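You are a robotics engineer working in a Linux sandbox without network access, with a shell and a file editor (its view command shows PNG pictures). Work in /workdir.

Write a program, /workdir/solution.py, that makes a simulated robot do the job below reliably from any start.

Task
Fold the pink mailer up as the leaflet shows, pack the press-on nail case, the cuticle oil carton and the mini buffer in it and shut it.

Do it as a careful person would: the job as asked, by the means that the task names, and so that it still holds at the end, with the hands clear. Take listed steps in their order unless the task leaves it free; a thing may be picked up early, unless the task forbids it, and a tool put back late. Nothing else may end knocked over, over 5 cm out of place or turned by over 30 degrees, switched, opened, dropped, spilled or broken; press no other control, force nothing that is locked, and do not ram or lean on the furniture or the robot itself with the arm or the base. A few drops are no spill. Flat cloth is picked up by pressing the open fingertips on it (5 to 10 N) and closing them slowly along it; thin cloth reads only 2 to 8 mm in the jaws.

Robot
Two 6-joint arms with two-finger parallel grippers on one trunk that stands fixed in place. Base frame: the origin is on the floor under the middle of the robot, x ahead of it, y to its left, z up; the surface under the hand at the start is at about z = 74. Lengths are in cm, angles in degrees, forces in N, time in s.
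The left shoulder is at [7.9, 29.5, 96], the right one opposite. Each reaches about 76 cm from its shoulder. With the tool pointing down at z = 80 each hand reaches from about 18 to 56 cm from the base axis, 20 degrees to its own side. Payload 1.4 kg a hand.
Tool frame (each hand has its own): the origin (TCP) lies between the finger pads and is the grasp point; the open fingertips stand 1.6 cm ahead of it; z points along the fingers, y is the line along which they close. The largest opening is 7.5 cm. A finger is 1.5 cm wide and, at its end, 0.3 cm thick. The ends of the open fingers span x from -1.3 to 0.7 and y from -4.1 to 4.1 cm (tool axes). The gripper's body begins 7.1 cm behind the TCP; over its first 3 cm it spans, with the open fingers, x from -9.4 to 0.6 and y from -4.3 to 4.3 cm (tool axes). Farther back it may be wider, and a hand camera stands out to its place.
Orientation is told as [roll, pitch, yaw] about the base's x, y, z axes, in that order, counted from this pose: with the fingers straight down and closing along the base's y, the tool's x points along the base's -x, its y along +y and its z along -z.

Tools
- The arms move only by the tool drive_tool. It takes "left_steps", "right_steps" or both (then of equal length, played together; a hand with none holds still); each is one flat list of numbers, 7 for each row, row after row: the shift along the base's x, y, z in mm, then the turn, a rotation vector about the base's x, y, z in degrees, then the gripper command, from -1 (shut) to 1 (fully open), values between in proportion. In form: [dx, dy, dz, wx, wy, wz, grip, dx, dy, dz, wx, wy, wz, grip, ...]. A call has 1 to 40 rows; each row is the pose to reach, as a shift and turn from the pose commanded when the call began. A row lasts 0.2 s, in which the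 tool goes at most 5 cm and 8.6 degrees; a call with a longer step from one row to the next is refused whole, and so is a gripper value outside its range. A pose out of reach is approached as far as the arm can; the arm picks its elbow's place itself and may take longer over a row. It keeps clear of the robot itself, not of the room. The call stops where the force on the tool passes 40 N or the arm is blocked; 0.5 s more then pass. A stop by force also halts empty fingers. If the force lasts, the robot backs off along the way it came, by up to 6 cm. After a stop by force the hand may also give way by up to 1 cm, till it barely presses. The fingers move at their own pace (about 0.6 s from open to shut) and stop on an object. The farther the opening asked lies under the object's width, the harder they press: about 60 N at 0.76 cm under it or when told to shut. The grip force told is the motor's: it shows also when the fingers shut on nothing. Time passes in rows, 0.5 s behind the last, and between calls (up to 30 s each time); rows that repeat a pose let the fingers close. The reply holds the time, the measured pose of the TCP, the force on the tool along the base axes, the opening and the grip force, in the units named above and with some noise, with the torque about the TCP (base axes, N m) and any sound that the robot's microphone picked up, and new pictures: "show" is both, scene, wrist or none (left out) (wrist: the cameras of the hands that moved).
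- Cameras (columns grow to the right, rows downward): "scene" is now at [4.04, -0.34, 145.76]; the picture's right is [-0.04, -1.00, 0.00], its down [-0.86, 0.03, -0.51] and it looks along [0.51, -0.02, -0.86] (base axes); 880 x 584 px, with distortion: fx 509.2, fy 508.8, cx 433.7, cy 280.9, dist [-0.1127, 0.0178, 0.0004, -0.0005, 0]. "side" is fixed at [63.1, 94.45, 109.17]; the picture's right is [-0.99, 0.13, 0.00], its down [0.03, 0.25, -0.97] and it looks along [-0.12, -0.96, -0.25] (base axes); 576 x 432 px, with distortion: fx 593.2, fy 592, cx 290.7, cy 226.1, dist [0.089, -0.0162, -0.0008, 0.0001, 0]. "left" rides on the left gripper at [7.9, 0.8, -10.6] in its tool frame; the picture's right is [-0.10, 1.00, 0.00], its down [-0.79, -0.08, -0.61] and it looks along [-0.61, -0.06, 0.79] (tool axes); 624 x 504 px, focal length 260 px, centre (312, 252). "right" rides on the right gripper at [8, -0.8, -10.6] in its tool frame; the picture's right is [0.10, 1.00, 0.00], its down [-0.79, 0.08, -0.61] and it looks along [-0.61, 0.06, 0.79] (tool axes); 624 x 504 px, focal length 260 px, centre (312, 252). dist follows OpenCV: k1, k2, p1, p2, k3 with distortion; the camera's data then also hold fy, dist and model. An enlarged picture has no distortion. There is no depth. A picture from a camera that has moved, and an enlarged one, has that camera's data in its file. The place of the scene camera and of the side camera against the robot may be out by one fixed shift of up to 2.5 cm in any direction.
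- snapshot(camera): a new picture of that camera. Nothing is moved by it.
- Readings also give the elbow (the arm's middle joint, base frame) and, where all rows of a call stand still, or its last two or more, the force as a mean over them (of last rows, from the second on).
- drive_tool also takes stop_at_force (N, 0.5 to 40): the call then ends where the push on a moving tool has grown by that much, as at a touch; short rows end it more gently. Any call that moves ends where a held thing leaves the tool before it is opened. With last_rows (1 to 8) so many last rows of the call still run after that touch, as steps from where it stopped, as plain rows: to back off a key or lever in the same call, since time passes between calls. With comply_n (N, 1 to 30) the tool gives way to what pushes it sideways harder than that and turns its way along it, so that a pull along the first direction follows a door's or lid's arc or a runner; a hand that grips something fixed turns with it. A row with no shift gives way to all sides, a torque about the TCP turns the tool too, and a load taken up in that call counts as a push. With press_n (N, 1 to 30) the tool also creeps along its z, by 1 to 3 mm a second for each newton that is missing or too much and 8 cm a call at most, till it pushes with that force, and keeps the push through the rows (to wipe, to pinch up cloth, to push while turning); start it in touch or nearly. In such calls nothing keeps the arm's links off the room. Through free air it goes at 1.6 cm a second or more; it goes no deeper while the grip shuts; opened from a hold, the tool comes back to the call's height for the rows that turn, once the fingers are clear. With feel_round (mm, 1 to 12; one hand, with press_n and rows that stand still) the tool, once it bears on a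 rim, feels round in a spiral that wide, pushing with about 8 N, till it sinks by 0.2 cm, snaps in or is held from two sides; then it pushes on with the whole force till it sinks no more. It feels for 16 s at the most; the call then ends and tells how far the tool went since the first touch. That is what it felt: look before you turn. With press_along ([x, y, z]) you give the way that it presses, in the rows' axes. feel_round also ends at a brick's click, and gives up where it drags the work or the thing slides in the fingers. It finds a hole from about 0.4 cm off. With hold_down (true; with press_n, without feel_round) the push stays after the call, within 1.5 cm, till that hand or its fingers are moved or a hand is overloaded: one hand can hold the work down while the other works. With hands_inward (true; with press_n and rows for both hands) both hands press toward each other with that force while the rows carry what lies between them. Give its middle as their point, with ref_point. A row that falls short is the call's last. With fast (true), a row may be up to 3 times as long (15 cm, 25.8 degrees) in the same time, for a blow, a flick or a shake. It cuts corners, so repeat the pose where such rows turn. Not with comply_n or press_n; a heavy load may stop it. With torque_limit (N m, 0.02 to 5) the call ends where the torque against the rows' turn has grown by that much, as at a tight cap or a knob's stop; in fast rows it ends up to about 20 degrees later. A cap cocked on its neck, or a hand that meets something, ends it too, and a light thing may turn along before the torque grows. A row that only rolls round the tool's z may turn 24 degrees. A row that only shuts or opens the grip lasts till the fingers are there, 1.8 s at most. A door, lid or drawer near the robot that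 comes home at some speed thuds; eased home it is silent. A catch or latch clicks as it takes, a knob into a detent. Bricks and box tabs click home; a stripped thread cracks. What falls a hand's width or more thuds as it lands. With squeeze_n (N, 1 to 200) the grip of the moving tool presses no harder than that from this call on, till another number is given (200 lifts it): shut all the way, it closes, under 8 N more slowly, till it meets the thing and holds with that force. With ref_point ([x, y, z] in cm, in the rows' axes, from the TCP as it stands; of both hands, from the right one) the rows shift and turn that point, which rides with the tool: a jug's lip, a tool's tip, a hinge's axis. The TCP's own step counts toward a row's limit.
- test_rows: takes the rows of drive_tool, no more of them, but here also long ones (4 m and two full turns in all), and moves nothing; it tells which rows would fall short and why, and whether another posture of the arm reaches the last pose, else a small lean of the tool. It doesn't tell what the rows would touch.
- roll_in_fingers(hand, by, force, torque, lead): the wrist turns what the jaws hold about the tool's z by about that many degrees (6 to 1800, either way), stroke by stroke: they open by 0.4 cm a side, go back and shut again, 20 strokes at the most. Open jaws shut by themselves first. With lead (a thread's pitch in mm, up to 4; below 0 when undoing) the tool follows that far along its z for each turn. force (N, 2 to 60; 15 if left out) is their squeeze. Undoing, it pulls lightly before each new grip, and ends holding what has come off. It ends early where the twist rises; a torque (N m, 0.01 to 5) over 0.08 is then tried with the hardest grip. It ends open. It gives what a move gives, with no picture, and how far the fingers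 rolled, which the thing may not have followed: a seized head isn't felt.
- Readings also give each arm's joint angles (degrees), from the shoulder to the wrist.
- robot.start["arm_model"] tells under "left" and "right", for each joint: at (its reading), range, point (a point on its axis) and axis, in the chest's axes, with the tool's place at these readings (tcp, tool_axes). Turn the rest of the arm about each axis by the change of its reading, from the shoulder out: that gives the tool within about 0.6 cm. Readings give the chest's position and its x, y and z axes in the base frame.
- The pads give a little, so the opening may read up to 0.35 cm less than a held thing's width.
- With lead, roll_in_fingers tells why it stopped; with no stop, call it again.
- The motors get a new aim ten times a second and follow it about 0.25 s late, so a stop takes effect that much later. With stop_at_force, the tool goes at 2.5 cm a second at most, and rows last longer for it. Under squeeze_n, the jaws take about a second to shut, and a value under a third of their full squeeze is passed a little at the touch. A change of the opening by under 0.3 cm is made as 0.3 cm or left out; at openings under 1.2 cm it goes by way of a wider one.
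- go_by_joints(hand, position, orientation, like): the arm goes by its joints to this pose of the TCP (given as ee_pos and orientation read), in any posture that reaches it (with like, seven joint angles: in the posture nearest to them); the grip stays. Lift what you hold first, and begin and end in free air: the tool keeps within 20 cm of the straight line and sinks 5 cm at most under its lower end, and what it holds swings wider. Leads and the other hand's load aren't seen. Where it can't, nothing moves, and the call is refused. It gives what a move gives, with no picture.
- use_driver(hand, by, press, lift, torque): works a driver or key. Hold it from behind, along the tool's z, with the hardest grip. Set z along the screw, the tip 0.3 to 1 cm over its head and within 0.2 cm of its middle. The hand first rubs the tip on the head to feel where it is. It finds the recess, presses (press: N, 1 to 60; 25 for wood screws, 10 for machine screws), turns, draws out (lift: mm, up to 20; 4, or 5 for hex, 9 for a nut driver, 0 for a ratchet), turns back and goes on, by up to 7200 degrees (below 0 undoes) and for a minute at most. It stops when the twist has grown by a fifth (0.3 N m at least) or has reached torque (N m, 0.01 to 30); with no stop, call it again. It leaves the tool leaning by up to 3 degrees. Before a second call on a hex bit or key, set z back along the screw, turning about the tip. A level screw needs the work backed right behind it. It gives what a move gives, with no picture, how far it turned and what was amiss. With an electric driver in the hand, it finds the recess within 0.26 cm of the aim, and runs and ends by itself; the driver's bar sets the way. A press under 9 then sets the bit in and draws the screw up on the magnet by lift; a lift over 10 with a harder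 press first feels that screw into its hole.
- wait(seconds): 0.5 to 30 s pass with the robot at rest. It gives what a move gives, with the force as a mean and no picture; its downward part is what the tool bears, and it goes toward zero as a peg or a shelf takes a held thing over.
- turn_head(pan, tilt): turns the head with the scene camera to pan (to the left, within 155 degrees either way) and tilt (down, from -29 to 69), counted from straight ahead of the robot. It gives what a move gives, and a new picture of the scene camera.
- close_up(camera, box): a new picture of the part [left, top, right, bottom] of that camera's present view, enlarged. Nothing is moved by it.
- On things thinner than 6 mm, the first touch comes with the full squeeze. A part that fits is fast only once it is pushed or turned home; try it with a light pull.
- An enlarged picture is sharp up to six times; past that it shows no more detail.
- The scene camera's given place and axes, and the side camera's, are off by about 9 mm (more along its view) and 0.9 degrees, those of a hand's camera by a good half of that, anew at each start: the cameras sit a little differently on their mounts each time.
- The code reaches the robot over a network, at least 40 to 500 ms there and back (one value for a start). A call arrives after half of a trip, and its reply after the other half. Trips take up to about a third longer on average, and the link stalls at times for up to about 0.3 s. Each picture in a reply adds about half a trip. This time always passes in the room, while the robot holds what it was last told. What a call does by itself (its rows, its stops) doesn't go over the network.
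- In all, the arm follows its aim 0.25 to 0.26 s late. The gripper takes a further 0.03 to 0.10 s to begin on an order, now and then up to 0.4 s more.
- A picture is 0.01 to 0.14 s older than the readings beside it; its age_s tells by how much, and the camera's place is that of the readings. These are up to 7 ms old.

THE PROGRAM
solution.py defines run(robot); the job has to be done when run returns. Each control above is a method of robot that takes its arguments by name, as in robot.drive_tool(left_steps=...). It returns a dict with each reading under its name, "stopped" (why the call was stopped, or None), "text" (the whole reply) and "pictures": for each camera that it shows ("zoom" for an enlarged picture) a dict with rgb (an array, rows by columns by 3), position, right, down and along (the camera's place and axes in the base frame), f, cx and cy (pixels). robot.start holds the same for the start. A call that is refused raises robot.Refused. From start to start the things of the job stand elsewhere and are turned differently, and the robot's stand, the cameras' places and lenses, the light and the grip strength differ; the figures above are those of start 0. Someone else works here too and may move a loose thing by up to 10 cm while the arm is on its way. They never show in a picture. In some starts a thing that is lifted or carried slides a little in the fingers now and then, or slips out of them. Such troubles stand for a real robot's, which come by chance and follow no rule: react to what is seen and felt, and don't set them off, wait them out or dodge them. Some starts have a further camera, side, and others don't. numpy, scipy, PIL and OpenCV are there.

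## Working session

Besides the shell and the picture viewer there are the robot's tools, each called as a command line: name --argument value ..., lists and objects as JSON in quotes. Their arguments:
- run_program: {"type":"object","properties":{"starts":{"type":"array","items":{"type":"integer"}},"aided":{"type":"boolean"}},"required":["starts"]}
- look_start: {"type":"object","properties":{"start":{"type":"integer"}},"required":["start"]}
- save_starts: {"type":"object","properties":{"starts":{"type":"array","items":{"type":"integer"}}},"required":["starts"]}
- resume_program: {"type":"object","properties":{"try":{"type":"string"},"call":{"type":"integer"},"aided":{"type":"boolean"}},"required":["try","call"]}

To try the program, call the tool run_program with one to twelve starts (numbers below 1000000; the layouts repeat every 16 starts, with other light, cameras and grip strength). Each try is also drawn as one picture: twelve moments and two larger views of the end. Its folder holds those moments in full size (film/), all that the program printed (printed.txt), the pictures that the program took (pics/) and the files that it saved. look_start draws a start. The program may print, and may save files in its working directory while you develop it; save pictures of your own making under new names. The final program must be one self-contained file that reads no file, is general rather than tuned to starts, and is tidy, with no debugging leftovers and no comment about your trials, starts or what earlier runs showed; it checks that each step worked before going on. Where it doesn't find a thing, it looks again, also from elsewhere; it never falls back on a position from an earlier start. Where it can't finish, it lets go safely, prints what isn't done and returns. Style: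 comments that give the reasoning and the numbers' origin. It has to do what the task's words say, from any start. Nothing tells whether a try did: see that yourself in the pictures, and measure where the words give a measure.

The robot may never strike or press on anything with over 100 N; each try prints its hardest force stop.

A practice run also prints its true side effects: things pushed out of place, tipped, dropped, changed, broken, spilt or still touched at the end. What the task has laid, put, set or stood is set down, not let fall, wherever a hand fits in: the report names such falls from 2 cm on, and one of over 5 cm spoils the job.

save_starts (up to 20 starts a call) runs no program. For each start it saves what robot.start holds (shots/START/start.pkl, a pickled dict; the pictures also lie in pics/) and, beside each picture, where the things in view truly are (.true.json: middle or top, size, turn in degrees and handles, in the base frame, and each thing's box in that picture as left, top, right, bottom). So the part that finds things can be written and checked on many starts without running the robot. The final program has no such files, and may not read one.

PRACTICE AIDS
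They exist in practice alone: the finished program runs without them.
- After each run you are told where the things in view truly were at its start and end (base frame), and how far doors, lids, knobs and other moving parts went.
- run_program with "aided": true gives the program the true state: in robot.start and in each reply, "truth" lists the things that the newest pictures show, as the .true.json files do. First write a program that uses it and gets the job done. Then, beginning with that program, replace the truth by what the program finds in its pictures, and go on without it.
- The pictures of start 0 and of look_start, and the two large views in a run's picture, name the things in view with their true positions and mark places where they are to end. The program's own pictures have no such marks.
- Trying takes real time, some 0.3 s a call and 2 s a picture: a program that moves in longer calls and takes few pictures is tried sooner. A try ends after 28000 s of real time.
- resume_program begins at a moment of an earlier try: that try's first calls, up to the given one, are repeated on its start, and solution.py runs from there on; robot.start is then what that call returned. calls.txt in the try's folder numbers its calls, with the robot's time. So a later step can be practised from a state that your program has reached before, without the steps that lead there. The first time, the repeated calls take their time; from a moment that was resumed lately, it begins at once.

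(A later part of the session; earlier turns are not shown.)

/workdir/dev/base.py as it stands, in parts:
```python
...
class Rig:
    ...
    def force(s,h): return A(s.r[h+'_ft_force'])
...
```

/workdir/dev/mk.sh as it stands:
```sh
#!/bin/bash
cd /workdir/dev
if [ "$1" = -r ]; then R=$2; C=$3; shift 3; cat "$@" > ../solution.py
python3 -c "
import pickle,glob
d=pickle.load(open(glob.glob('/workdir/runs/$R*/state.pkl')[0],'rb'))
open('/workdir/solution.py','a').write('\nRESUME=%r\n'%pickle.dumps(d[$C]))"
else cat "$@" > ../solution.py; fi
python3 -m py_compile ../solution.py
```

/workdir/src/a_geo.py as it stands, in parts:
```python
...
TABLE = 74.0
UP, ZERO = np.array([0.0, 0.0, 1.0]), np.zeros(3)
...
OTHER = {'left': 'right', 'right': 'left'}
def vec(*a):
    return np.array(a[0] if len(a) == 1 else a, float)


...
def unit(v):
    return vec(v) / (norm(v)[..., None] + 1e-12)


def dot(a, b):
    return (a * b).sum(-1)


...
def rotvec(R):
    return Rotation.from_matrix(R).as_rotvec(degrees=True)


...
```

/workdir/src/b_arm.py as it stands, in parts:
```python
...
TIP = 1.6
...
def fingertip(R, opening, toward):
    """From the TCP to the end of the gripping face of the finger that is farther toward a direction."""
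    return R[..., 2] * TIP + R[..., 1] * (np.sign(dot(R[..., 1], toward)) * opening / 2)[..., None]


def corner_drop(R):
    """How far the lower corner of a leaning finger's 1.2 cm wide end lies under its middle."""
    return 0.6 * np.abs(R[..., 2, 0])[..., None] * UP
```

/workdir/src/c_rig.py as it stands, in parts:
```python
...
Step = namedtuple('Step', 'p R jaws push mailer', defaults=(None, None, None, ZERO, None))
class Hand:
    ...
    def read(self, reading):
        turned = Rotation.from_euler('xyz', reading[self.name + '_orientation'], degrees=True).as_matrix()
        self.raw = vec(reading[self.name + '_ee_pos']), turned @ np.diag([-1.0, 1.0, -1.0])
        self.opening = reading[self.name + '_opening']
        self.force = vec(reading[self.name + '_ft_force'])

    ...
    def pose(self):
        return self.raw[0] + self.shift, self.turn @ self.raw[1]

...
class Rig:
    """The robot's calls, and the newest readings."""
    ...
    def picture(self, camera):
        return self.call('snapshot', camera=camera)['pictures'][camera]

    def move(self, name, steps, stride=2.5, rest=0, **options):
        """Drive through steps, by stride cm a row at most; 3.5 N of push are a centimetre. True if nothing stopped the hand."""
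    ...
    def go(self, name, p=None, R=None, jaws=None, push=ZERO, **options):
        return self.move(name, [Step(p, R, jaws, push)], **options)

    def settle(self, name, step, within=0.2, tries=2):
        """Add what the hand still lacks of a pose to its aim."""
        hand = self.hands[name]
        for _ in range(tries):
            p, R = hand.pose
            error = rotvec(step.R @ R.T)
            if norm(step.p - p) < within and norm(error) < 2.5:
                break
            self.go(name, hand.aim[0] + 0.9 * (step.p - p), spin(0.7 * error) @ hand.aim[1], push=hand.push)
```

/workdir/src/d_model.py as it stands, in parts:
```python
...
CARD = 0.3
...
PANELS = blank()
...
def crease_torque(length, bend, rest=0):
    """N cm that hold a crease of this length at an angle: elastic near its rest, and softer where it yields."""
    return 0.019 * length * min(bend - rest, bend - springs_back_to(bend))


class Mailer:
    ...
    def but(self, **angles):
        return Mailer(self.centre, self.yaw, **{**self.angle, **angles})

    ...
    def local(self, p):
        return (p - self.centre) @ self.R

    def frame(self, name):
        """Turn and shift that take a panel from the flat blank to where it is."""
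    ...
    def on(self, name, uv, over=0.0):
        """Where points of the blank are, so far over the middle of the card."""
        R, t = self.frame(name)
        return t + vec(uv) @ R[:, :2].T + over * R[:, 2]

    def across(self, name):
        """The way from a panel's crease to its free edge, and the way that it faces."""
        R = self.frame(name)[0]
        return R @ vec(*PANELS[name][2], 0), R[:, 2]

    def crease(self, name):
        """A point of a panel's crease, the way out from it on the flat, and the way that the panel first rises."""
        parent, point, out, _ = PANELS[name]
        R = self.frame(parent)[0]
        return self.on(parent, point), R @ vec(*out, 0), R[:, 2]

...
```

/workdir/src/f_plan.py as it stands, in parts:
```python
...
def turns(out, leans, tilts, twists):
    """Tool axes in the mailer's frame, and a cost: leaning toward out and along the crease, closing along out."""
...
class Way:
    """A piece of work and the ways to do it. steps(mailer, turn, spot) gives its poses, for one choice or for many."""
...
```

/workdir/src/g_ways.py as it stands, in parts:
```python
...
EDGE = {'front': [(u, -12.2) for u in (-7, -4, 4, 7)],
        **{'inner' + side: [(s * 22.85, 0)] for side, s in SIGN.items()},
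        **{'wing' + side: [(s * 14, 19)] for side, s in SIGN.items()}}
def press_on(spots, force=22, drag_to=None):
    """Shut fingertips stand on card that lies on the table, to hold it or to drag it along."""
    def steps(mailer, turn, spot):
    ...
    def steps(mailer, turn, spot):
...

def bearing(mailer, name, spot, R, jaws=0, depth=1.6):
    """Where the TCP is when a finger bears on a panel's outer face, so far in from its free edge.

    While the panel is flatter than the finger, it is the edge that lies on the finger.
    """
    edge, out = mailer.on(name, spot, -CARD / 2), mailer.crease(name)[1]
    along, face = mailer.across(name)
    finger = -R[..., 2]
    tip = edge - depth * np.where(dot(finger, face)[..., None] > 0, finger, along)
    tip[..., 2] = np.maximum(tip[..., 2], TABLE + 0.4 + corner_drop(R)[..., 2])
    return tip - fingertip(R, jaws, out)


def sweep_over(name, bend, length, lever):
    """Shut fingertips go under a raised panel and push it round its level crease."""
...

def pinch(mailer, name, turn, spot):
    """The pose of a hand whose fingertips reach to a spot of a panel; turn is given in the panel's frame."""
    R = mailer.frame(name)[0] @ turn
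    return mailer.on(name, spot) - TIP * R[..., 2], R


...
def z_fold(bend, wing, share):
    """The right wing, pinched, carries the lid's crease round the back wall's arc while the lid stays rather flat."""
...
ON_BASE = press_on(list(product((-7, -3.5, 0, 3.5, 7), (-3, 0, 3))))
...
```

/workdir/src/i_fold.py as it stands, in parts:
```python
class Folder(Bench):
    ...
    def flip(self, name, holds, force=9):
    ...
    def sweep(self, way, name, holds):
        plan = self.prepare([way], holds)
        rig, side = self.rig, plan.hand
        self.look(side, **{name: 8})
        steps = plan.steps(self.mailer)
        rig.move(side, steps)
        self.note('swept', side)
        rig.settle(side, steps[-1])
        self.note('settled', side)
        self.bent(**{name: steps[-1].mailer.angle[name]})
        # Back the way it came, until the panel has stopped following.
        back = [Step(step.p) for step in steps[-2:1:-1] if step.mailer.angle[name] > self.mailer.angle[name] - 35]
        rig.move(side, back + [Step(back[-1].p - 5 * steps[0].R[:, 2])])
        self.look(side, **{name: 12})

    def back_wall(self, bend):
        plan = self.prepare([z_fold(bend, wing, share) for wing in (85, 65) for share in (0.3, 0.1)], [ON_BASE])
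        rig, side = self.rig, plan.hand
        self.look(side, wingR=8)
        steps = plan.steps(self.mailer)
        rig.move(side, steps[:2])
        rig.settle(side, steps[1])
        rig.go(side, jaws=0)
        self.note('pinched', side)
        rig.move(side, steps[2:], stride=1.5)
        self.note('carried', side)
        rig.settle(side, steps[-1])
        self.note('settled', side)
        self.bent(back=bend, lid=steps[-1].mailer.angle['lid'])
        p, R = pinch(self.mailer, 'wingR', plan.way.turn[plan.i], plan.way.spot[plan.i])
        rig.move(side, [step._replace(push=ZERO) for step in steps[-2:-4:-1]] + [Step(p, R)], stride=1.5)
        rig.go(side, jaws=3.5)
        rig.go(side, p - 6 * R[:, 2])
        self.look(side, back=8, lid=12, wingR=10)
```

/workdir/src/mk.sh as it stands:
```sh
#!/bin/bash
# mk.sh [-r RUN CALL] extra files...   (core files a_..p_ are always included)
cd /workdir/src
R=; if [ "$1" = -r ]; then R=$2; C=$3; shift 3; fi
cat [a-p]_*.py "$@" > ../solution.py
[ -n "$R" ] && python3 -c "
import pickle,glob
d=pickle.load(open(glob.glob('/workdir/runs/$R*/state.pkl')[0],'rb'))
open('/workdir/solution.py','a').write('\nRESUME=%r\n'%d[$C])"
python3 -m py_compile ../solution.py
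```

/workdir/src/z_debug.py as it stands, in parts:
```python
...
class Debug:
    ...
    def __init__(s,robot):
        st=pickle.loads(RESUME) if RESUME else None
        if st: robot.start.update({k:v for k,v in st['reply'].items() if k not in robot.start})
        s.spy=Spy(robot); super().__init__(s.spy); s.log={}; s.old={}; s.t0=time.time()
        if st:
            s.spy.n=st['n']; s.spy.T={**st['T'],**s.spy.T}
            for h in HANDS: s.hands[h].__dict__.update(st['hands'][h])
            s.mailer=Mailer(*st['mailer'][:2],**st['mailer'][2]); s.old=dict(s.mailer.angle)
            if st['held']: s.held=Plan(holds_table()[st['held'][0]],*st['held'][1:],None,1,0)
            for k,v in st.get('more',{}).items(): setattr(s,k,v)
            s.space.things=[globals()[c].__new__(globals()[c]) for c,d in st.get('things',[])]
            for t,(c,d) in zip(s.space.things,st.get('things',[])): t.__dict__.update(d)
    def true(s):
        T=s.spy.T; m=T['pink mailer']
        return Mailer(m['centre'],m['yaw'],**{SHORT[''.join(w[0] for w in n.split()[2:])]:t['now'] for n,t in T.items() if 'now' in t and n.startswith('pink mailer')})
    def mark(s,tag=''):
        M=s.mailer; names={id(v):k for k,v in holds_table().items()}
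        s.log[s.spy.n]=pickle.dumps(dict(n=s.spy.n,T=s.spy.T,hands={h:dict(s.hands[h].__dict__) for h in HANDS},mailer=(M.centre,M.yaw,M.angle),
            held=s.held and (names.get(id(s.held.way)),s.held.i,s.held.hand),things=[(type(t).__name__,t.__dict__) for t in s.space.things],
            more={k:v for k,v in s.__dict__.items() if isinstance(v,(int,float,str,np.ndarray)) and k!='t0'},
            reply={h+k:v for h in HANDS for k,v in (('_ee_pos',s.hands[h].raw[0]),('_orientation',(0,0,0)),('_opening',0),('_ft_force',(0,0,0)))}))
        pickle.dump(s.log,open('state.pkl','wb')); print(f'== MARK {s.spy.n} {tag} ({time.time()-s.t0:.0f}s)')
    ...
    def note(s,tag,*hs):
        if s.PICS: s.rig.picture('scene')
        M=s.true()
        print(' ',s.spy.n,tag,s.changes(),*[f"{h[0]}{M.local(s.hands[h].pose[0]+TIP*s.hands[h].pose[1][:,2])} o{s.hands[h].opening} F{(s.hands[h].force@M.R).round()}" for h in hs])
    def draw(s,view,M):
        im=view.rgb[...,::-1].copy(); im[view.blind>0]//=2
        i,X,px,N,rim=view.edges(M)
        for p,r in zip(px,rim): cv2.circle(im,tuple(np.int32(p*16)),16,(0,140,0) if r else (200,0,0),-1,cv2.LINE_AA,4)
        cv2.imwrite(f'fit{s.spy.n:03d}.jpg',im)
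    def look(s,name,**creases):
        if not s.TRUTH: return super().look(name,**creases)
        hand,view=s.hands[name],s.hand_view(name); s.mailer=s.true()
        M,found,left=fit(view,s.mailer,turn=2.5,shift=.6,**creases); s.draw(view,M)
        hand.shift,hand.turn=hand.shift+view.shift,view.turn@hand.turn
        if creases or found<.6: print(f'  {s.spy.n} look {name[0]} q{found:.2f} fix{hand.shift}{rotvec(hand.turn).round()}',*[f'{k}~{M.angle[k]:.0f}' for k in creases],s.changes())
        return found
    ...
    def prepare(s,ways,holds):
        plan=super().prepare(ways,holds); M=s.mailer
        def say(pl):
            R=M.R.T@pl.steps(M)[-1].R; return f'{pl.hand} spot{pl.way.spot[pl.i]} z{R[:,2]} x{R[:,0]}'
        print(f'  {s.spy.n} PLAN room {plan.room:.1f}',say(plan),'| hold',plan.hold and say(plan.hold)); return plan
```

resume_program --try "053_start3" --call 149 --aided true

```text
start 3: the program ran to its end; ended at 357 s after 9 calls; force stops 0; side effects: nail mailer is still touched; nail mailer right dust is still touched; picture: runs/054_start3/film.png
truly, at the start (base frame, cm): pink mailer middle [39.0, -27.4, 74.1], turned -127.0 degrees; press-on nail case middle [49.9, 13.0, 75.2], turned -179.0 degrees; pink mailer inside top [39.3, -27.7, 74.3], turned -127.0 degrees; cuticle oil carton middle [49.8, 20.2, 75.2], turned -179.0 degrees; mini buffer middle [49.7, 25.8, 75.2], turned -179.0 degrees; pink mailer left front ear middle [39.2, -12.4, 74.1], turned to -0.0 degrees (shut 90.0, open 0.0); pink mailer front wall middle [31.8, -21.9, 74.1], turned to 0.0 degrees (shut 90.0, open 0.0); pink mailer left outer wall middle [46.8, -17.1, 74.1], turned to -0.0 degrees (shut 90.0, open 0.0); pink mailer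 left wall top middle [49.0, -14.3, 74.1], turned to 0.0 degrees (shut 90.0, open 0.0); pink mailer right front ear middle [24.5, -31.6, 74.1], turned to -0.0 degrees (shut 90.0, open 0.0); pink mailer left inner wall middle [51.0, -11.6, 74.1], turned to 0.0 degrees (shut 90.0, open 0.0); pink mailer right outer wall middle [31.1, -37.8, 74.1], turned to -0.0 degrees (shut 90.0, open 0.0); pink mailer left back ear middle [53.4, -23.2, 74.1], turned to 0.0 degrees (shut 90.0, open 0.0); pink mailer back wall middle [46.2, -32.9, 74.1], turned to -0.0 degrees (shut 90.0, open 0.0); pink mailer right wall top middle [29.0, -40.5, 74.1], turned to 0.0 degrees (shut 90.0, open 0.0); pink mailer right inner wall middle [26.9, -43.3, 74.1], turned to 0.0 degrees (shut 90.0, open 0.0)
truly, at the end (base frame, cm): pink mailer middle [35.8, -13.2, 75.3], turned -131.0 degrees; press-on nail case middle [50.0, 13.3, 75.2], turned -179.0 degrees; pink mailer inside top [36.1, -13.5, 75.5], turned -131.0 degrees; cuticle oil carton middle [49.9, 20.5, 75.2], turned -179.0 degrees; mini buffer middle [49.9, 26.1, 75.2], turned -179.0 degrees; pink mailer right lid wing middle [40.9, -29.0, 85.7], turned to 65.4 degrees (shut 90.0, open 0.0); pink mailer left outer wall middle [44.3, -3.5, 74.3], turned to 6.5 degrees (shut 90.0, open 0.0); pink mailer left front ear middle [37.0, 1.7, 74.2], turned to 6.1 degrees (shut 90.0, open 0.0); pink mailer left wall top middle [46.6, -0.8, 74.3], turned to -0.0 degrees (shut 90.0, open 0.0); pink mailer front wall middle [29.0, -7.3, 75.2], turned to 0.8 degrees (shut 90.0, open 0.0); pink mailer right back ear middle [33.8, -26.4, 79.8], turned to 32.8 degrees (shut 90.0, open 0.0); pink mailer lid middle [47.9, -22.6, 82.9], turned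 to -11.0 degrees (shut 90.0, open 0.0); pink mailer left back ear middle [50.0, -9.3, 76.2], turned to 0.4 degrees (shut 90.0, open 0.0); pink mailer left inner wall middle [48.9, 1.8, 74.3], turned to -0.0 degrees (shut 90.0, open 0.0); pink mailer tuck flap middle [53.6, -27.0, 87.4], turned to 0.0 degrees (shut 90.0, open 0.0); pink mailer back wall middle [42.2, -18.4, 77.6], turned to 42.7 degrees (shut 90.0, open 0.0)
truly, parts that move: pink mailer left front ear turns from 90 (shut) to 0 (open) degrees: -0 at the start, -0 to 6.3 on the way, 6.1 at the end; pink mailer front wall turns from 90 (shut) to 0 (open) degrees: 0 at the start, 0 to 0.8 on the way, 0.8 at the end; pink mailer left outer wall turns from 90 (shut) to 0 (open) degrees: -0 at the start, -0 to 6.5 on the way, 6.5 at the end; pink mailer left wall top turns from 90 (shut) to 0 (open) degrees: 0 at the start, 0 to 0 on the way, -0 at the end; pink mailer right front ear turns from 90 (shut) to 0 (open) degrees: -0 at the start, -0 to 29.6 on the way, 29.6 at the end; pink mailer left inner wall turns from 90 (shut) to 0 (open) degrees: 0 at the start, 0 to 0 on the way, -0 at the end; pink mailer right outer wall turns from 90 (shut) to 0 (open) degrees: -0 at the start, -0 to -0 on the way, 0 at the end; pink mailer left back ear turns from 90 (shut) to 0 (open) degrees: 0 at the start, 0 to 2.9 on the way, 0.4 at the end
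10 0 true 8 1 tool 10 err [ 0.1  0.1 -0.5] F [-2.  7. -2.] Tq [-9.  5.  4.] 58.9
25 0 true 22 2 tool 24 err [ 0.5  0.1 -1.1] F [-3.  7. -5.] Tq [ 3.  4. -8.] 59.6
40 0 true 38 1 tool 39 err [ 0.8  0.1 -0.7] F [-1.  7. -4.] Tq [  1.   8. -17.] 59.1
40 -15 true 30 -5 tool 25 err [ 0.7  0.4 -0.8] F [ 2. -5. -3.] Tq [ 42.  -7. -26.] 58.9
45 -30 true 26 -10 tool 17 err [ 0.5  0.8 -0.9] F [ 1. -7. -4.] Tq [ 43.  -5. -41.] 59.1
55 -45 true 26 -12 tool 13 err [ 0.4  1.4 -1. ] F [ 1. -6. -5.] Tq [ 53. -15. -30.] 59.0
70 -60 true 27 -13 tool 14 err [ 0.5  2.3 -1. ] F [-2.  9. -6.] Tq [ 50.   2. -14.] 59.2
90 -75 true 33 -12 tool 21 err [ 0.9  3.3 -0.5] F [ 0. 11. -5.] Tq [ 40.   0. -10.] 59.2
110 -85 true 43 -11 tool 32 err [1.6 3.7 0.4] F [ 2. 11. -3.] Tq [49. -7. -3.] 58.7
== MARK 158  (31s)
```

```bash
cd /workdir/src
cat >> g_ways.py <<'E'
BY_BACK = press_on(list(product((0, 3, 6), (-2.5,))))
E
cat > x1.py <<'E'
class Job(Debug,Folder): pass
def run(robot):
    j=Job(robot)
    plan=j.prepare([z_fold(160,85,.3)],[BY_BACK]); rig,side=j.rig,plan.hand; H=j.hands[side]
    j.look(side,wingR=8); steps=plan.steps(j.mailer)
    rig.move(side,steps[:2]); rig.settle(side,steps[1]); rig.go(side,jaws=0); j.note('pinched',side); j.mark('pinched')
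    M=j.mailer; p0,R0=H.pose
    def at(back,lid):
        R,t=M.but(back=back,lid=lid).frame('lid'); Q,s=M.frame('lid'); A=R@Q.T
        return A@(p0-s)+t,A@R0
    for back,lid in [(20,-14),(40,-28),(60,-42),(80,-56),(100,-70),(120,-84),(140,-98),(160,-112)]:
        p,R=at(back,lid); rig.go(side,p,R,stride=1,show='wrist'); T=j.true(); q,Q=H.pose
        print(back,lid,'true',round(T.angle['back']),round(T.angle['lid']),round(T.angle['outerL']),'tool',round(rotvec(Q@R0.T)@M.u),'err',(q-p)@M.R,'F',(H.force@M.R).round(),'Tq',(100*vec(rig.reply[side+'_ft_torque'])@M.R).round())
    j.note('end','left'); j.mark()
E
./mk.sh -r 052 135 z_debug.py x1.py
```

```text
(no output)
```

resume_program --try "052_start3" --call 135 --aided true

```text
start 3: the program ran to its end; ended at 367 s after 24 calls; force stops 0; side effects: nail mailer is still touched; nail mailer right dust is still touched; picture: runs/055_start3/film.png
truly, at the start (base frame, cm): pink mailer middle [39.0, -27.4, 74.1], turned -127.0 degrees; press-on nail case middle [49.9, 13.0, 75.2], turned -179.0 degrees; pink mailer inside top [39.3, -27.7, 74.3], turned -127.0 degrees; cuticle oil carton middle [49.8, 20.2, 75.2], turned -179.0 degrees; mini buffer middle [49.7, 25.8, 75.2], turned -179.0 degrees; pink mailer left front ear middle [39.2, -12.4, 74.1], turned to -0.0 degrees (shut 90.0, open 0.0); pink mailer front wall middle [31.8, -21.9, 74.1], turned to 0.0 degrees (shut 90.0, open 0.0); pink mailer left outer wall middle [46.8, -17.1, 74.1], turned to -0.0 degrees (shut 90.0, open 0.0); pink mailer left wall top middle [49.0, -14.3, 74.1], turned to 0.0 degrees (shut 90.0, open 0.0); pink mailer right front ear middle [24.5, -31.6, 74.1], turned to -0.0 degrees (shut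 90.0, open 0.0); pink mailer left inner wall middle [51.0, -11.6, 74.1], turned to 0.0 degrees (shut 90.0, open 0.0); pink mailer right outer wall middle [31.1, -37.8, 74.1], turned to -0.0 degrees (shut 90.0, open 0.0); pink mailer left back ear middle [53.4, -23.2, 74.1], turned to 0.0 degrees (shut 90.0, open 0.0); pink mailer back wall middle [46.2, -32.9, 74.1], turned to -0.0 degrees (shut 90.0, open 0.0); pink mailer right wall top middle [29.0, -40.5, 74.1], turned to 0.0 degrees (shut 90.0, open 0.0); pink mailer right inner wall middle [26.9, -43.3, 74.1], turned to 0.0 degrees (shut 90.0, open 0.0)
truly, at the end (base frame, cm): pink mailer middle [37.1, -13.7, 74.1], turned -126.0 degrees; press-on nail case middle [50.0, 13.3, 75.2], turned -179.0 degrees; pink mailer inside top [37.4, -14.0, 74.3], turned -126.0 degrees; cuticle oil carton middle [49.9, 20.5, 75.2], turned -179.0 degrees; pink mailer right lid wing middle [36.8, -25.2, 86.6], turned to 71.8 degrees (shut 90.0, open 0.0); pink mailer front wall middle [29.8, -8.5, 74.2], turned to 1.3 degrees (shut 90.0, open 0.0); pink mailer back wall middle [41.8, -17.1, 77.3], turned to 91.3 degrees (shut 90.0, open 0.0); pink mailer lid middle [43.9, -18.6, 85.5], turned to -28.7 degrees (shut 90.0, open 0.0); pink mailer right back ear middle [33.8, -25.8, 77.1], turned to 32.7 degrees (shut 90.0, open 0.0); pink mailer left front ear middle [36.9, 1.3, 74.2], turned to 0.0 degrees (shut 90.0, open 0.0); pink mailer tuck flap middle [47.1, -20.9, 93.1], turned to 0.0 degrees (shut 90.0, open 0.0); pink mailer left outer wall middle [44.7, -3.2, 74.2], turned to 0.6 degrees (shut 90.0, open 0.0); pink mailer right front ear middle [23.0, -18.1, 75.5], turned to 29.6 degrees (shut 90.0, open 0.0);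 pink mailer right outer wall middle [29.5, -24.3, 74.1], turned to -0.0 degrees (shut 90.0, open 0.0); pink mailer left back ear middle [48.9, -7.3, 77.2], turned to 0.2 degrees (shut 90.0, open 0.0); pink mailer right wall top middle [27.4, -27.1, 74.2], turned to 5.8 degrees (shut 90.0, open 0.0)
truly, parts that move: pink mailer left front ear turns from 90 (shut) to 0 (open) degrees: -0 at the start, -0 to -0 on the way, 0 at the end; pink mailer front wall turns from 90 (shut) to 0 (open) degrees: 0 at the start, 0 to 3.3 on the way, 1.3 at the end; pink mailer left outer wall turns from 90 (shut) to 0 (open) degrees: -0 at the start, -0 to 0.6 on the way, 0.6 at the end; pink mailer left wall top turns from 90 (shut) to 0 (open) degrees: 0 at the start, 0 to 0 on the way, -0 at the end; pink mailer right front ear turns from 90 (shut) to 0 (open) degrees: -0 at the start, -0 to 29.6 on the way, 29.6 at the end; pink mailer left inner wall turns from 90 (shut) to 0 (open) degrees: 0 at the start, 0 to 0 on the way, -0 at the end; pink mailer right outer wall turns from 90 (shut) to 0 (open) degrees: -0 at the start, -0 to 0.6 on the way, -0 at the end; pink mailer left back ear turns from 90 (shut) to 0 (open) degrees: 0 at the start, 0 to 0.2 on the way, 0.2 at the end
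  144 PLAN room 1.6 right spot[10.6 18.5] z[-0.1  0.7 -0.7] x[-0.  -0.7 -0.7] | hold left spot[ 0.  -2.5] z[ 0.4  0.4 -0.8] x[-0.8  0.5 -0.1]
  145 look r q0.95 fix[-0.7 -0.5  0.5][-1. -7. -1.] wingR~68 [ 37.3 -13.5]-124 
  150 pinched [ 37.3 -13.5]-124  r[ 9.4 18.1  1.6] o0.23 F[-2.  7.  0.]
== MARK 150 pinched (43s)
20 -14 true 9 -3 0 tool 6 err [-0.1  0.2 -1.3] F [-3.  8. -5.] Tq [12.  1.  1.]
40 -28 true 22 -10 0 tool 13 err [ 0.   0.9 -1.7] F [-4.  8. -8.] Tq [38.  5. -5.]
60 -42 true 33 -14 1 tool 21 err [ 0.2  1.7 -1.4] F [-3.  8. -9.] Tq [48. -0. -2.]
80 -56 true 51 -23 1 tool 29 err [ 0.3  2.  -0.7] F [-4.  9. -8.] Tq [54. -5. 14.]
100 -70 true 70 -35 1 tool 36 err [0.4 2.4 0. ] F [-3. 11. -7.] Tq [ 56. -25.  28.]
120 -84 true 88 -45 1 tool 42 err [0.8 2.6 0.4] F [-2. 11. -7.] Tq [ 55. -22.  27.]
140 -98 true 94 -42 1 tool 50 err [0.9 3.4 1.4] F [-2. 13. -4.] Tq [ 56. -55.  45.]
160 -112 true 92 -30 1 tool 60 err [0.8 4.5 3.2] F [ 9.  5. 16.] Tq [  2. -93.  62.]
  159 end [ 37.1 -13.7]-126 back=91 lid=-29 l[-0.7 -3.9 -0.8] o0.0 F[-1. -8. 31.]
== MARK 159  (71s)
```

```bash
cd /workdir/src
cat >> g_ways.py <<'E'
BY_FRONT = press_on(list(product((-3, 0, 3), (0, 2.5))))
E
cat > x1.py <<'E'
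class Job(Debug,Folder): pass
def run(robot):
    j=Job(robot)
    for f in (9,12,15,18):
        j.flip('front',[BY_FRONT],f); j.mark('flip')
        if j.mailer.angle['front']>6: break
    else: return
    j.sweep(sweep_over('front',160,19,4.7),'front',[BY_FRONT]); j.mark('swept')
E
./mk.sh -r 046 13 z_debug.py x1.py
```

```text
(no output)
```

resume_program --try "046_start3" --call 13 --aided true

```text
start 3: the program ran to its end; ended at 108 s after 38 calls; force stops 1, the hardest at 40 N; side effects: none; picture: runs/056_start3/film.png
truly, at the start (base frame, cm): pink mailer middle [39.0, -27.4, 74.1], turned -127.0 degrees; press-on nail case middle [49.9, 13.0, 75.2], turned -179.0 degrees; pink mailer inside top [39.3, -27.7, 74.3], turned -127.0 degrees; cuticle oil carton middle [49.8, 20.2, 75.2], turned -179.0 degrees; mini buffer middle [49.7, 25.8, 75.2], turned -179.0 degrees; pink mailer left front ear middle [39.2, -12.4, 74.1], turned to -0.0 degrees (shut 90.0, open 0.0); pink mailer front wall middle [31.8, -21.9, 74.1], turned to 0.0 degrees (shut 90.0, open 0.0); pink mailer left outer wall middle [46.8, -17.1, 74.1], turned to -0.0 degrees (shut 90.0, open 0.0); pink mailer left wall top middle [49.0, -14.3, 74.1], turned to 0.0 degrees (shut 90.0, open 0.0); pink mailer right front ear middle [24.5, -31.6, 74.1], turned to -0.0 degrees (shut 90.0, open 0.0); pink mailer left inner wall middle [51.0, -11.6, 74.1], turned to 0.0 degrees (shut 90.0, open 0.0); pink mailer right outer wall middle [31.1, -37.8, 74.1], turned to -0.0 degrees (shut 90.0, open 0.0); pink mailer left back ear middle [53.4, -23.2, 74.1], turned to 0.0 degrees (shut 90.0, open 0.0); pink mailer back wall middle [46.2, -32.9, 74.1], turned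 to -0.0 degrees (shut 90.0, open 0.0); pink mailer right wall top middle [29.0, -40.5, 74.1], turned to 0.0 degrees (shut 90.0, open 0.0); pink mailer right inner wall middle [26.9, -43.3, 74.1], turned to 0.0 degrees (shut 90.0, open 0.0)
truly, at the end (base frame, cm): pink mailer middle [42.4, -22.0, 74.2], turned -149.0 degrees; press-on nail case middle [49.9, 13.0, 75.2], turned -179.0 degrees; pink mailer inside top [42.6, -22.4, 74.3], turned -149.0 degrees; cuticle oil carton middle [49.8, 20.2, 75.2], turned -179.0 degrees; mini buffer middle [49.7, 25.8, 75.2], turned -179.0 degrees; pink mailer front wall middle [37.8, -14.3, 74.8], turned to 12.0 degrees (shut 90.0, open 0.0); pink mailer back wall middle [47.0, -29.8, 74.1], turned to -0.0 degrees (shut 90.0, open 0.0); pink mailer right outer wall middle [31.2, -28.7, 74.2], turned to 0.0 degrees (shut 90.0, open 0.0); pink mailer right front ear middle [27.4, -20.6, 74.8], turned to 0.0 degrees (shut 90.0, open 0.0); pink mailer left outer wall middle [53.5, -15.4, 74.2], turned to 0.0 degrees (shut 90.0, open 0.0); pink mailer left front ear middle [48.3, -8.2, 74.8], turned to 0.0 degrees (shut 90.0, open 0.0); pink mailer right wall top middle [28.2, -30.5, 74.2], turned to 0.0 degrees (shut 90.0, open 0.0); pink mailer right back ear middle [36.5, -35.9, 74.2], turned to 0.1 degrees (shut 90.0, open 0.0); pink mailer left back ear middle [57.3, -23.5, 74.2], turned to 0.0 degrees (shut 90.0, open 0.0); pink mailer left wall top middle [56.5, -13.6, 74.2], turned to -0.0 degrees (shut 90.0, open 0.0); pink mailer right inner wall middle [25.3, -32.2, 74.2], turned to 0.0 degrees (shut 90.0, open 0.0)
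truly, parts that move: pink mailer left front ear turns from 90 (shut) to 0 (open) degrees: -0 at the start, -0 to -0 on the way, 0 at the end; pink mailer front wall turns from 90 (shut) to 0 (open) degrees: 0 at the start, 0 to 16.3 on the way, 12 at the end; pink mailer left outer wall turns from 90 (shut) to 0 (open) degrees: -0 at the start, -0 to -0 on the way, 0 at the end; pink mailer left wall top turns from 90 (shut) to 0 (open) degrees: 0 at the start, 0 to 0 on the way, -0 at the end; pink mailer right front ear turns from 90 (shut) to 0 (open) degrees: -0 at the start, -0 to -0 on the way, 0 at the end; pink mailer left inner wall turns from 90 (shut) to 0 (open) degrees: 0 at the start, 0 to 0 on the way, -0 at the end; pink mailer right outer wall turns from 90 (shut) to 0 (open) degrees: -0 at the start, -0 to 0.1 on the way, 0 at the end; pink mailer left back ear turns from 90 (shut) to 0 (open) degrees: 0 at the start, 0 to 0.1 on the way, 0 at the end
  20 PLAN room 2.5 left spot[ -7.  -12.2] z[ 0.   0.1 -1. ] x[-1.  0.  0.] | hold right spot[3.  2.5] z[-0.1 -0.1 -1. ] x[ 0.5 -0.9  0. ]
  27 up [ 37.8 -15.2]-126  l[-6.5 -2.8  7.4] o7.49 F[ -3. -10.   0.] r[2.9 2.2 0.5] o0.0 F[ 3.  4. 28.]
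  30 look l q0.91 fix[ 0.1 -0.7  0.3][-0. -0. -3.] front~5 [ 37.8 -15.2]-126 
== MARK 30 flip (55s)
  31 PLAN room 2.5 left spot[ -7.  -12.2] z[-0.   0.1 -1. ] x[-1.  0.  0.] | hold right spot[3.  2.5] z[-0.1 -0.1 -1. ] x[ 0.5 -0.9  0. ]
  39 up [ 38.1 -15.3]-127 front=10 l[-6.3 -2.2  7.6] o7.49 F[ -3. -10.  -0.] r[3.  1.9 0.5] o0.0 F[ 2.  5. 26.]
  42 look l q0.84 fix[ 0.  -0.8  0.2][-0. -1. -2.] front~12 [ 38.1 -15.3]-127 
== MARK 42 flip (92s)
  43 PLAN room 2.5 left spot[ -7.  -12.2] z[-0.   0.5 -0.9] x[-1.  0.  0.] | hold right spot[3.  2.5] z[-0.1 -0.1 -1. ] x[ 0.5 -0.9  0. ]
  44 look l q0.84 fix[-0.2 -0.7  0.3][ 0. -2. -2.] front~9 [ 38.1 -15.3]-127 
   >> 45 stopped in row 12 (left hand): the force on the tool passed its limit at 40 N (the readings are from after the stop); the commanded pose is now the measured one
  46 swept [ 40.4 -16.7]-138 front=8 l[ -6.5 -13.    0.4] o0.0 F[ 0.  3. -0.]
  49 settled [ 42.3 -21.8]-149 front=16 l[ -5.8 -12.4   1.3] o0.0 F[  1. -10.   2.]
  51 look l q0.23 fix[-0.1 -0.8  0.3][ 0. -2. -2.] front~12 [ 42.4 -22. ]-149 front=12
== MARK 51 swept (121s)
```

```bash
cd /workdir/src; cat > x1.py <<'E'
class Job(Debug,Folder): pass
def run(robot):
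    j=Job(robot); name='front'
    plan=j.prepare([sweep_over('front',160,19,4.7)],[BY_FRONT]); rig,side=j.rig,plan.hand; H=j.hands[side]
    j.look(side,front=8); steps=plan.steps(j.mailer); M=j.mailer
    for st in steps[1:]+steps[-2:3:-1]:
        ok=rig.move(side,[st],show='wrist',stride=1); T=j.true(); q,Q=H.pose
        print(round(st.mailer.angle[name]),'true',round(T.angle[name]),'tip',T.local(q+TIP*Q[:,2])[1:],'err',((q-st.p)@M.R)[1:],'F',(H.force@M.R).round()[1:],'hold',(j.hands[OTHER[side]].force@M.R).round(),T.centre[:2])
        if not ok: break
    j.mark()
E
./mk.sh -r 056 42 z_debug.py x1.py
```

```text
(no output)
```

resume_program --try "056_start3" --call 42 --aided true

```text
start 3: the program ran to its end; ended at 118 s after 16 calls; force stops 0; side effects: nail mailer is still touched; picture: runs/057_start3/film.png
truly, at the start (base frame, cm): pink mailer middle [39.0, -27.4, 74.1], turned -127.0 degrees; press-on nail case middle [49.9, 13.0, 75.2], turned -179.0 degrees; pink mailer inside top [39.3, -27.7, 74.3], turned -127.0 degrees; cuticle oil carton middle [49.8, 20.2, 75.2], turned -179.0 degrees; mini buffer middle [49.7, 25.8, 75.2], turned -179.0 degrees; pink mailer left front ear middle [39.2, -12.4, 74.1], turned to -0.0 degrees (shut 90.0, open 0.0); pink mailer front wall middle [31.8, -21.9, 74.1], turned to 0.0 degrees (shut 90.0, open 0.0); pink mailer left outer wall middle [46.8, -17.1, 74.1], turned to -0.0 degrees (shut 90.0, open 0.0); pink mailer left wall top middle [49.0, -14.3, 74.1], turned to 0.0 degrees (shut 90.0, open 0.0); pink mailer right front ear middle [24.5, -31.6, 74.1], turned to -0.0 degrees (shut 90.0, open 0.0); pink mailer left inner wall middle [51.0, -11.6, 74.1], turned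 to 0.0 degrees (shut 90.0, open 0.0); pink mailer right outer wall middle [31.1, -37.8, 74.1], turned to -0.0 degrees (shut 90.0, open 0.0); pink mailer left back ear middle [53.4, -23.2, 74.1], turned to 0.0 degrees (shut 90.0, open 0.0); pink mailer back wall middle [46.2, -32.9, 74.1], turned to -0.0 degrees (shut 90.0, open 0.0); pink mailer right wall top middle [29.0, -40.5, 74.1], turned to 0.0 degrees (shut 90.0, open 0.0); pink mailer right inner wall middle [26.9, -43.3, 74.1], turned to 0.0 degrees (shut 90.0, open 0.0)
truly, at the end (base frame, cm): pink mailer middle [39.9, -16.0, 74.1], turned -135.0 degrees; press-on nail case middle [49.9, 13.0, 75.2], turned -179.0 degrees; pink mailer inside top [40.1, -16.2, 74.3], turned -135.0 degrees; cuticle oil carton middle [49.8, 20.2, 75.2], turned -179.0 degrees; mini buffer middle [49.7, 25.8, 75.2], turned -179.0 degrees; pink mailer back wall middle [46.3, -22.4, 74.2], turned to 0.0 degrees (shut 90.0, open 0.0); pink mailer front wall middle [33.6, -9.6, 74.8], turned to 12.1 degrees (shut 90.0, open 0.0); pink mailer left front ear middle [42.2, -1.1, 74.8], turned to 0.0 degrees (shut 90.0, open 0.0); pink mailer right outer wall middle [30.6, -25.1, 74.2], turned to 0.1 degrees (shut 90.0, open 0.0); pink mailer right back ear middle [37.6, -30.8, 74.2], turned to 0.1 degrees (shut 90.0, open 0.0); pink mailer right wall top middle [28.2, -27.6, 74.2], turned to 0.0 degrees (shut 90.0, open 0.0); pink mailer right front ear middle [25.0, -18.2, 74.8], turned to 0.0 degrees (shut 90.0, open 0.0); pink mailer left outer wall middle [49.1, -6.8, 74.2], turned to 0.0 degrees (shut 90.0, open 0.0); pink mailer lid middle [52.5, -28.7, 74.2], turned to -0.0 degrees (shut 90.0, open 0.0); pink mailer left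 back ear middle [54.7, -13.7, 74.2], turned to 0.1 degrees (shut 90.0, open 0.0); pink mailer right inner wall middle [25.7, -30.0, 74.2], turned to 0.0 degrees (shut 90.0, open 0.0)
truly, parts that move: pink mailer left front ear turns from 90 (shut) to 0 (open) degrees: -0 at the start, -0 to -0 on the way, 0 at the end; pink mailer front wall turns from 90 (shut) to 0 (open) degrees: 0 at the start, 0 to 33 on the way, 12.1 at the end; pink mailer left outer wall turns from 90 (shut) to 0 (open) degrees: -0 at the start, -0 to -0 on the way, 0 at the end; pink mailer left wall top turns from 90 (shut) to 0 (open) degrees: 0 at the start, 0 to 0 on the way, -0 at the end; pink mailer right front ear turns from 90 (shut) to 0 (open) degrees: -0 at the start, -0 to -0 on the way, 0 at the end; pink mailer left inner wall turns from 90 (shut) to 0 (open) degrees: 0 at the start, 0 to 0 on the way, -0 at the end; pink mailer right outer wall turns from 90 (shut) to 0 (open) degrees: -0 at the start, -0 to 0.1 on the way, 0.1 at the end; pink mailer left back ear turns from 90 (shut) to 0 (open) degrees: 0 at the start, 0 to 0.1 on the way, 0.1 at the end
  43 PLAN room 2.5 left spot[ -7.  -12.2] z[-0.   0.5 -0.9] x[-1.  0.  0.] | hold right spot[3.  2.5] z[-0.1 -0.1 -1. ] x[ 0.5 -0.9  0. ]
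  44 look l q0.85 fix[-0.2 -0.7  0.3][ 0. -2. -2.] front~9 [ 38.1 -15.3]-127 
10 true 10 tip [-13.3   0.1] err [-0.5 -0.3] F [-4.  4.] hold [ 1. -0. 25.] [ 38.1 -15.3]
10 true 9 tip [-11.9   0.2] err [-0.5 -0.2] F [-6.  2.] hold [ 2.  0. 24.] [ 38.1 -15.3]
31 true 16 tip [-11.6   1. ] err [-1.  -0.8] F [-3. -6.] hold [ 1.  1. 26.] [ 38.1 -15.3]
53 true 24 tip [-11.3   2. ] err [-2.2 -1.6] F [-6. -6.] hold [ 2.  1. 25.] [ 38.1 -15.3]
74 true 33 tip [-11.    2.9] err [-2.7 -1.6] F [-14.   2.] hold [ 2.  2. 25.] [ 38.6 -15.4]
96 true 29 tip [-11.2   2.6] err [-3.7 -2.2] F [-16.   3.] hold [ 3.  3. 26.] [ 39.2 -15.6]
117 true 17 tip [-11.8   1.4] err [-4.9 -2.9] F [-18.   4.] hold [ 4.  2. 25.] [ 39.8 -15.9]
139 true 6 tip [-12.1   0.2] err [-6.4 -3. ] F [-20.   9.] hold [ 3.  2. 26.] [ 39.9 -15.9]
160 true 5 tip [-12.2   0.1] err [-7.3 -1.6] F [-24.  21.] hold [ 3.  3. 25.] [ 39.9 -16. ]
139 true 6 tip [-12.1   0.3] err [-6.4 -2.9] F [-1.  4.] hold [ 4.  3. 27.] [ 39.9 -16. ]
117 true 12 tip [-12.   1.] err [-5.  -3.3] F [-1. -2.] hold [ 2.  3. 27.] [ 39.9 -16. ]
96 true 28 tip [-11.4   2.6] err [-2.8 -2.2] F [ 2. -3.] hold [ 4.  3. 26.] [ 39.9 -16. ]
74 true 31 tip [-11.4   3.2] err [-1.1 -1.3] F [ 5. -6.] hold [ 3.  3. 27.] [ 39.9 -16. ]
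53 true 12 tip [-10.2   4.8] err [1.4 1.1] F [ 6. -2.] hold [ 3.  3. 26.] [ 39.9 -16. ]
== MARK 58  (47s)
```

```bash
cd /workdir/src
python3 - <<'E'
s=open('c_rig.py').read()
s=s.replace('''    def settle(self''','''    def follow(self, name, steps, most=12, last=0.3):
        """Work along a path against a load that is only roughly known: where the hand lags, it pushes harder along the path."""
        hand, extra = self.hands[name], 0.0
        for before, step in zip(steps, steps[1:]):
            way = unit(step.p - before.p)
            for _ in range(4):
                if not self.move(name, [step._replace(push=step.push + extra * way)], stride=1.2):
                    return False
                lag = (step.p - hand.pose[0]) @ way
                extra = np.clip(extra + 2.5 * lag, 0, most)
                self.trace(name, step, lag, extra)
                if lag < (last if step is steps[-1] else 0.9):
                    break
            if lag > 2:
                return False
        return True

    def trace(self, *a):
        pass

    def settle(self''')
open('c_rig.py','w').write(s)
s=open('g_ways.py').read()
a=s.index('def bearing'); b=s.index('def pinch')
s=s[:a]+'''def bearing(mailer, name, spot, R, depth, jaws=0):
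    """Where the TCP is when a finger bears on a panel's outer face, so far in from its free edge.

    While the panel is flatter than the finger, it is the edge that lies on the finger.
    """
    edge, out = mailer.on(name, spot, -CARD / 2), mailer.crease(name)[1]
    along, face = mailer.across(name)
    finger = -R[..., 2]
    return edge - depth * np.where(dot(finger, face)[..., None] > 0, finger, along) - fingertip(R, jaws, out) + 0.3 * out


def sweep_over(name, bend, length, lever):
    """Shut fingertips go under a raised panel and push it round its level crease."""
    def steps(mailer, turn, spot):
        R, out, rest = mailer.R @ turn, mailer.crease(name)[1], mailer.angle[name]
        bite = np.clip((mailer.on(name, spot)[..., 2:] - TABLE - 0.35 - corner_drop(R)[..., 2:]) / -R[..., 2:, 2], 0, 1.6)
        p = bearing(mailer, name, spot, R, bite) + 1.5 * out
        yield Step(p + 4 * UP, R, 0, ZERO, mailer)
        yield Step(p, R, 0, ZERO, mailer)
        for angle in np.linspace(rest, bend, 2 + int((bend - rest) / 20)):
            state = mailer.but(**{name: angle})
            along, face = state.across(name)
            # A flat edge stays on the finger by friction, which takes a push toward the crease; a steep one lets it slide deeper.
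            push = face * crease_torque(length, angle, rest) / lever - along * np.interp(angle, (30, 70), (5, 0))
            yield Step(bearing(state, name, spot, R, bite + (1.6 - bite) * np.interp(angle, (60, 100), (0, 1))), R, 0, push, state)
    return Way(steps, turns(PANELS[name][2], (35, 22, 46), (0, -18, 18, -36, 36), (0, 180, 30, -30, 150, 210)), EDGE[name], ('table', name))


'''+s[b:]
open('g_ways.py','w').write(s)
s=open('i_fold.py').read()
s=s.replace('''        rig.move(side, steps)
        self.note('swept', side)
        rig.settle(side, steps[-1])
        self.note('settled', side)
''','''        rig.move(side, steps[:2], stride=1)
        rig.settle(side, steps[1])
        rig.move(side, steps[2:3], stride=0.7)
        rig.follow(side, steps[2:])
        self.note('swept', side)
''')
s=s.replace('''        rig.move(side, steps[2:], stride=1.5)
        self.note('carried', side)
        rig.settle(side, steps[-1])
        self.note('settled', side)
''','''        rig.follow(side, steps[2:])
        self.note('carried', side)
''').replace("[ON_BASE]","[BY_BACK]")
open('i_fold.py','w').write(s)
s=open('z_debug.py').read()
s=s.replace("s.t0=time.time()\n","s.t0=time.time(); s.rig.trace=s.trace\n",1)
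s=s.replace("    def draw(",'''    TRACE=False
    def trace(s,name,step,lag,extra):
        if not s.TRACE: return
        s.rig.picture(name); H=s.hands[name]; T=s.true(); k=[k for k in PANELS if abs(step.mailer.angle[k]-s.mailer.angle[k])>1]
        print('   ',*[f'{n[:3]} {step.mailer.angle[n]:.0f}/{T.angle[n]:.0f}' for n in k],f'lag {lag:.1f} ex {extra:.0f} e{(H.pose[0]-step.p)@T.R} F{(H.force@T.R).round()}'.replace('. ',' '))
    def draw(''')
open('z_debug.py','w').write(s)
E
cat > x1.py <<'E'
class Job(Debug,Folder): TRACE=True
def run(robot):
    j=Job(robot)
    j.sweep(sweep_over('front',160,19,4.7),'front',[BY_FRONT]); j.mark('swept')
E
./mk.sh -r 056 42 z_debug.py x1.py
```

```text
(no output)
```

resume_program --try "056_start3" --call 42 --aided true

```text
start 3: the program ran to its end; ended at 119 s after 25 calls; force stops 0; side effects: nail mailer is still touched; picture: runs/058_start3/film.png
truly, at the start (base frame, cm): pink mailer middle [39.0, -27.4, 74.1], turned -127.0 degrees; press-on nail case middle [49.9, 13.0, 75.2], turned -179.0 degrees; pink mailer inside top [39.3, -27.7, 74.3], turned -127.0 degrees; cuticle oil carton middle [49.8, 20.2, 75.2], turned -179.0 degrees; mini buffer middle [49.7, 25.8, 75.2], turned -179.0 degrees; pink mailer left front ear middle [39.2, -12.4, 74.1], turned to -0.0 degrees (shut 90.0, open 0.0); pink mailer front wall middle [31.8, -21.9, 74.1], turned to 0.0 degrees (shut 90.0, open 0.0); pink mailer left outer wall middle [46.8, -17.1, 74.1], turned to -0.0 degrees (shut 90.0, open 0.0); pink mailer left wall top middle [49.0, -14.3, 74.1], turned to 0.0 degrees (shut 90.0, open 0.0); pink mailer right front ear middle [24.5, -31.6, 74.1], turned to -0.0 degrees (shut 90.0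, open 0.0); pink mailer left inner wall middle [51.0, -11.6, 74.1], turned to 0.0 degrees (shut 90.0, open 0.0); pink mailer right outer wall middle [31.1, -37.8, 74.1], turned to -0.0 degrees (shut 90.0, open 0.0); pink mailer left back ear middle [53.4, -23.2, 74.1], turned to 0.0 degrees (shut 90.0, open 0.0); pink mailer back wall middle [46.2, -32.9, 74.1], turned to -0.0 degrees (shut 90.0, open 0.0); pink mailer right wall top middle [29.0, -40.5, 74.1], turned to 0.0 degrees (shut 90.0, open 0.0); pink mailer right inner wall middle [26.9, -43.3, 74.1], turned to 0.0 degrees (shut 90.0, open 0.0)
truly, at the end (base frame, cm): pink mailer middle [38.1, -15.3, 74.1], turned -127.0 degrees; press-on nail case middle [49.9, 13.0, 75.2], turned -179.0 degrees; pink mailer inside top [38.4, -15.5, 74.3], turned -127.0 degrees; cuticle oil carton middle [49.8, 20.2, 75.2], turned -179.0 degrees; mini buffer middle [49.7, 25.8, 75.2], turned -179.0 degrees; pink mailer back wall middle [45.3, -20.8, 74.1], turned to 0.0 degrees (shut 90.0, open 0.0); pink mailer right outer wall middle [30.2, -25.6, 74.2], turned to 0.0 degrees (shut 90.0, open 0.0); pink mailer right back ear middle [37.8, -30.3, 74.2], turned to 0.0 degrees (shut 90.0, open 0.0); pink mailer left front ear middle [38.5, -0.3, 74.8], turned to 0.0 degrees (shut 90.0, open 0.0); pink mailer front wall middle [31.0, -9.8, 74.8], turned to 11.8 degrees (shut 90.0, open 0.0); pink mailer right wall top middle [28.1, -28.4, 74.2], turned to 0.0 degrees (shut 90.0, open 0.0); pink mailer right front ear middle [23.7, -19.5, 74.8], turned to 0.0 degrees (shut 90.0, open 0.0); pink mailer lid middle [52.4, -26.2, 74.1], turned to -0.0 degrees (shut 90.0, open 0.0); pink mailer left outer wall middle [46.0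, -4.9, 74.2], turned to 0.0 degrees (shut 90.0, open 0.0); pink mailer left back ear middle [52.6, -11.1, 74.2], turned to 0.0 degrees (shut 90.0, open 0.0); pink mailer right inner wall middle [26.0, -31.1, 74.2], turned to 0.0 degrees (shut 90.0, open 0.0)
truly, parts that move: pink mailer left front ear turns from 90 (shut) to 0 (open) degrees: -0 at the start, -0 to -0 on the way, 0 at the end; pink mailer front wall turns from 90 (shut) to 0 (open) degrees: 0 at the start, 0 to 13.5 on the way, 11.8 at the end; pink mailer left outer wall turns from 90 (shut) to 0 (open) degrees: -0 at the start, -0 to -0 on the way, 0 at the end; pink mailer left wall top turns from 90 (shut) to 0 (open) degrees: 0 at the start, 0 to 0 on the way, -0 at the end; pink mailer right front ear turns from 90 (shut) to 0 (open) degrees: -0 at the start, -0 to -0 on the way, 0 at the end; pink mailer left inner wall turns from 90 (shut) to 0 (open) degrees: 0 at the start, 0 to 0 on the way, -0 at the end; pink mailer right outer wall turns from 90 (shut) to 0 (open) degrees: -0 at the start, -0 to -0 on the way, 0 at the end; pink mailer left back ear turns from 90 (shut) to 0 (open) degrees: 0 at the start, 0 to 0 on the way, 0 at the end
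  43 PLAN room 2.5 left spot[ -7.  -12.2] z[ 0.   0.6 -0.8] x[-1.  0.  0.] | hold right spot[3.  2.5] z[-0.1 -0.1 -1. ] x[ 0.5 -0.9  0. ]
  44 look l q0.85 fix[-0.2 -0.7  0.3][ 0. -2. -2.] front~9 [ 38.1 -15.3]-127 
    fro 28/14 lag 0.8 ex 2 e[ 0.3 -0.5 -0.7] F[ 1 -7 -5.]
    fro 47/12 lag -3.5 ex 0 e[1  2.7 2.3] F[ 0 -1 -3.]
    fro 66/12 lag -2.3 ex 0 e[0.8 1.8 1.5] F[-1 -6  2.]
    fro 85/12 lag -2.1 ex 0 e[0.6 1.9 1.8] F[-2 -6  2.]
    fro 104/12 lag -1.3 ex 0 e[0.4 1.5 1.2] F[-1 -7  2.]
    fro 122/12 lag -0.7 ex 0 e[0.4 0.9 0.4] F[-2 -8  2.]
    fro 141/12 lag -0.3 ex 0 e[ 0.2  0  -0.5] F[-1 -7  3.]
    fro 160/12 lag -0.9 ex 0 e[ 0.1 -0.9 -1.5] F[-1 -7  4.]
  65 swept [ 38.1 -15.3]-127 front=12 l[-6.9 -2.8  0.3] o0.0 F[-1. -7.  4.]
  67 look l q0.25 fix[-0.4 -0.7  0.3][-0. -3. -2.] front~12 [ 38.1 -15.3]-127 
== MARK 67 swept (48s)
```

```bash
cd /workdir/src
sed -i 's/return 0.019 \* length/return 0.055 * length/' d_model.py
sed -i 's/np.interp(angle, (30, 70), (5, 0))/np.interp(angle, (35, 80), (10, 0))/; s/(35, 22, 46)/(42, 30, 20)/' g_ways.py
sed -i 's/extra + 2.5 \* lag, 0, most/extra + 2.5 * lag, -most, most/' c_rig.py
python3 - <<'E'
s=open('i_fold.py').read()
s=s.replace('''        rig.move(side, steps[2:3], stride=0.7)
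''','''        rig.go(OTHER[side], push=-20 * UP + 5 * self.mailer.crease(name)[1])
        rig.move(side, steps[2:3], stride=0.7)
''')
open('i_fold.py','w').write(s)
E
./mk.sh -r 056 42 z_debug.py x1.py
```

```text
(no output)
```

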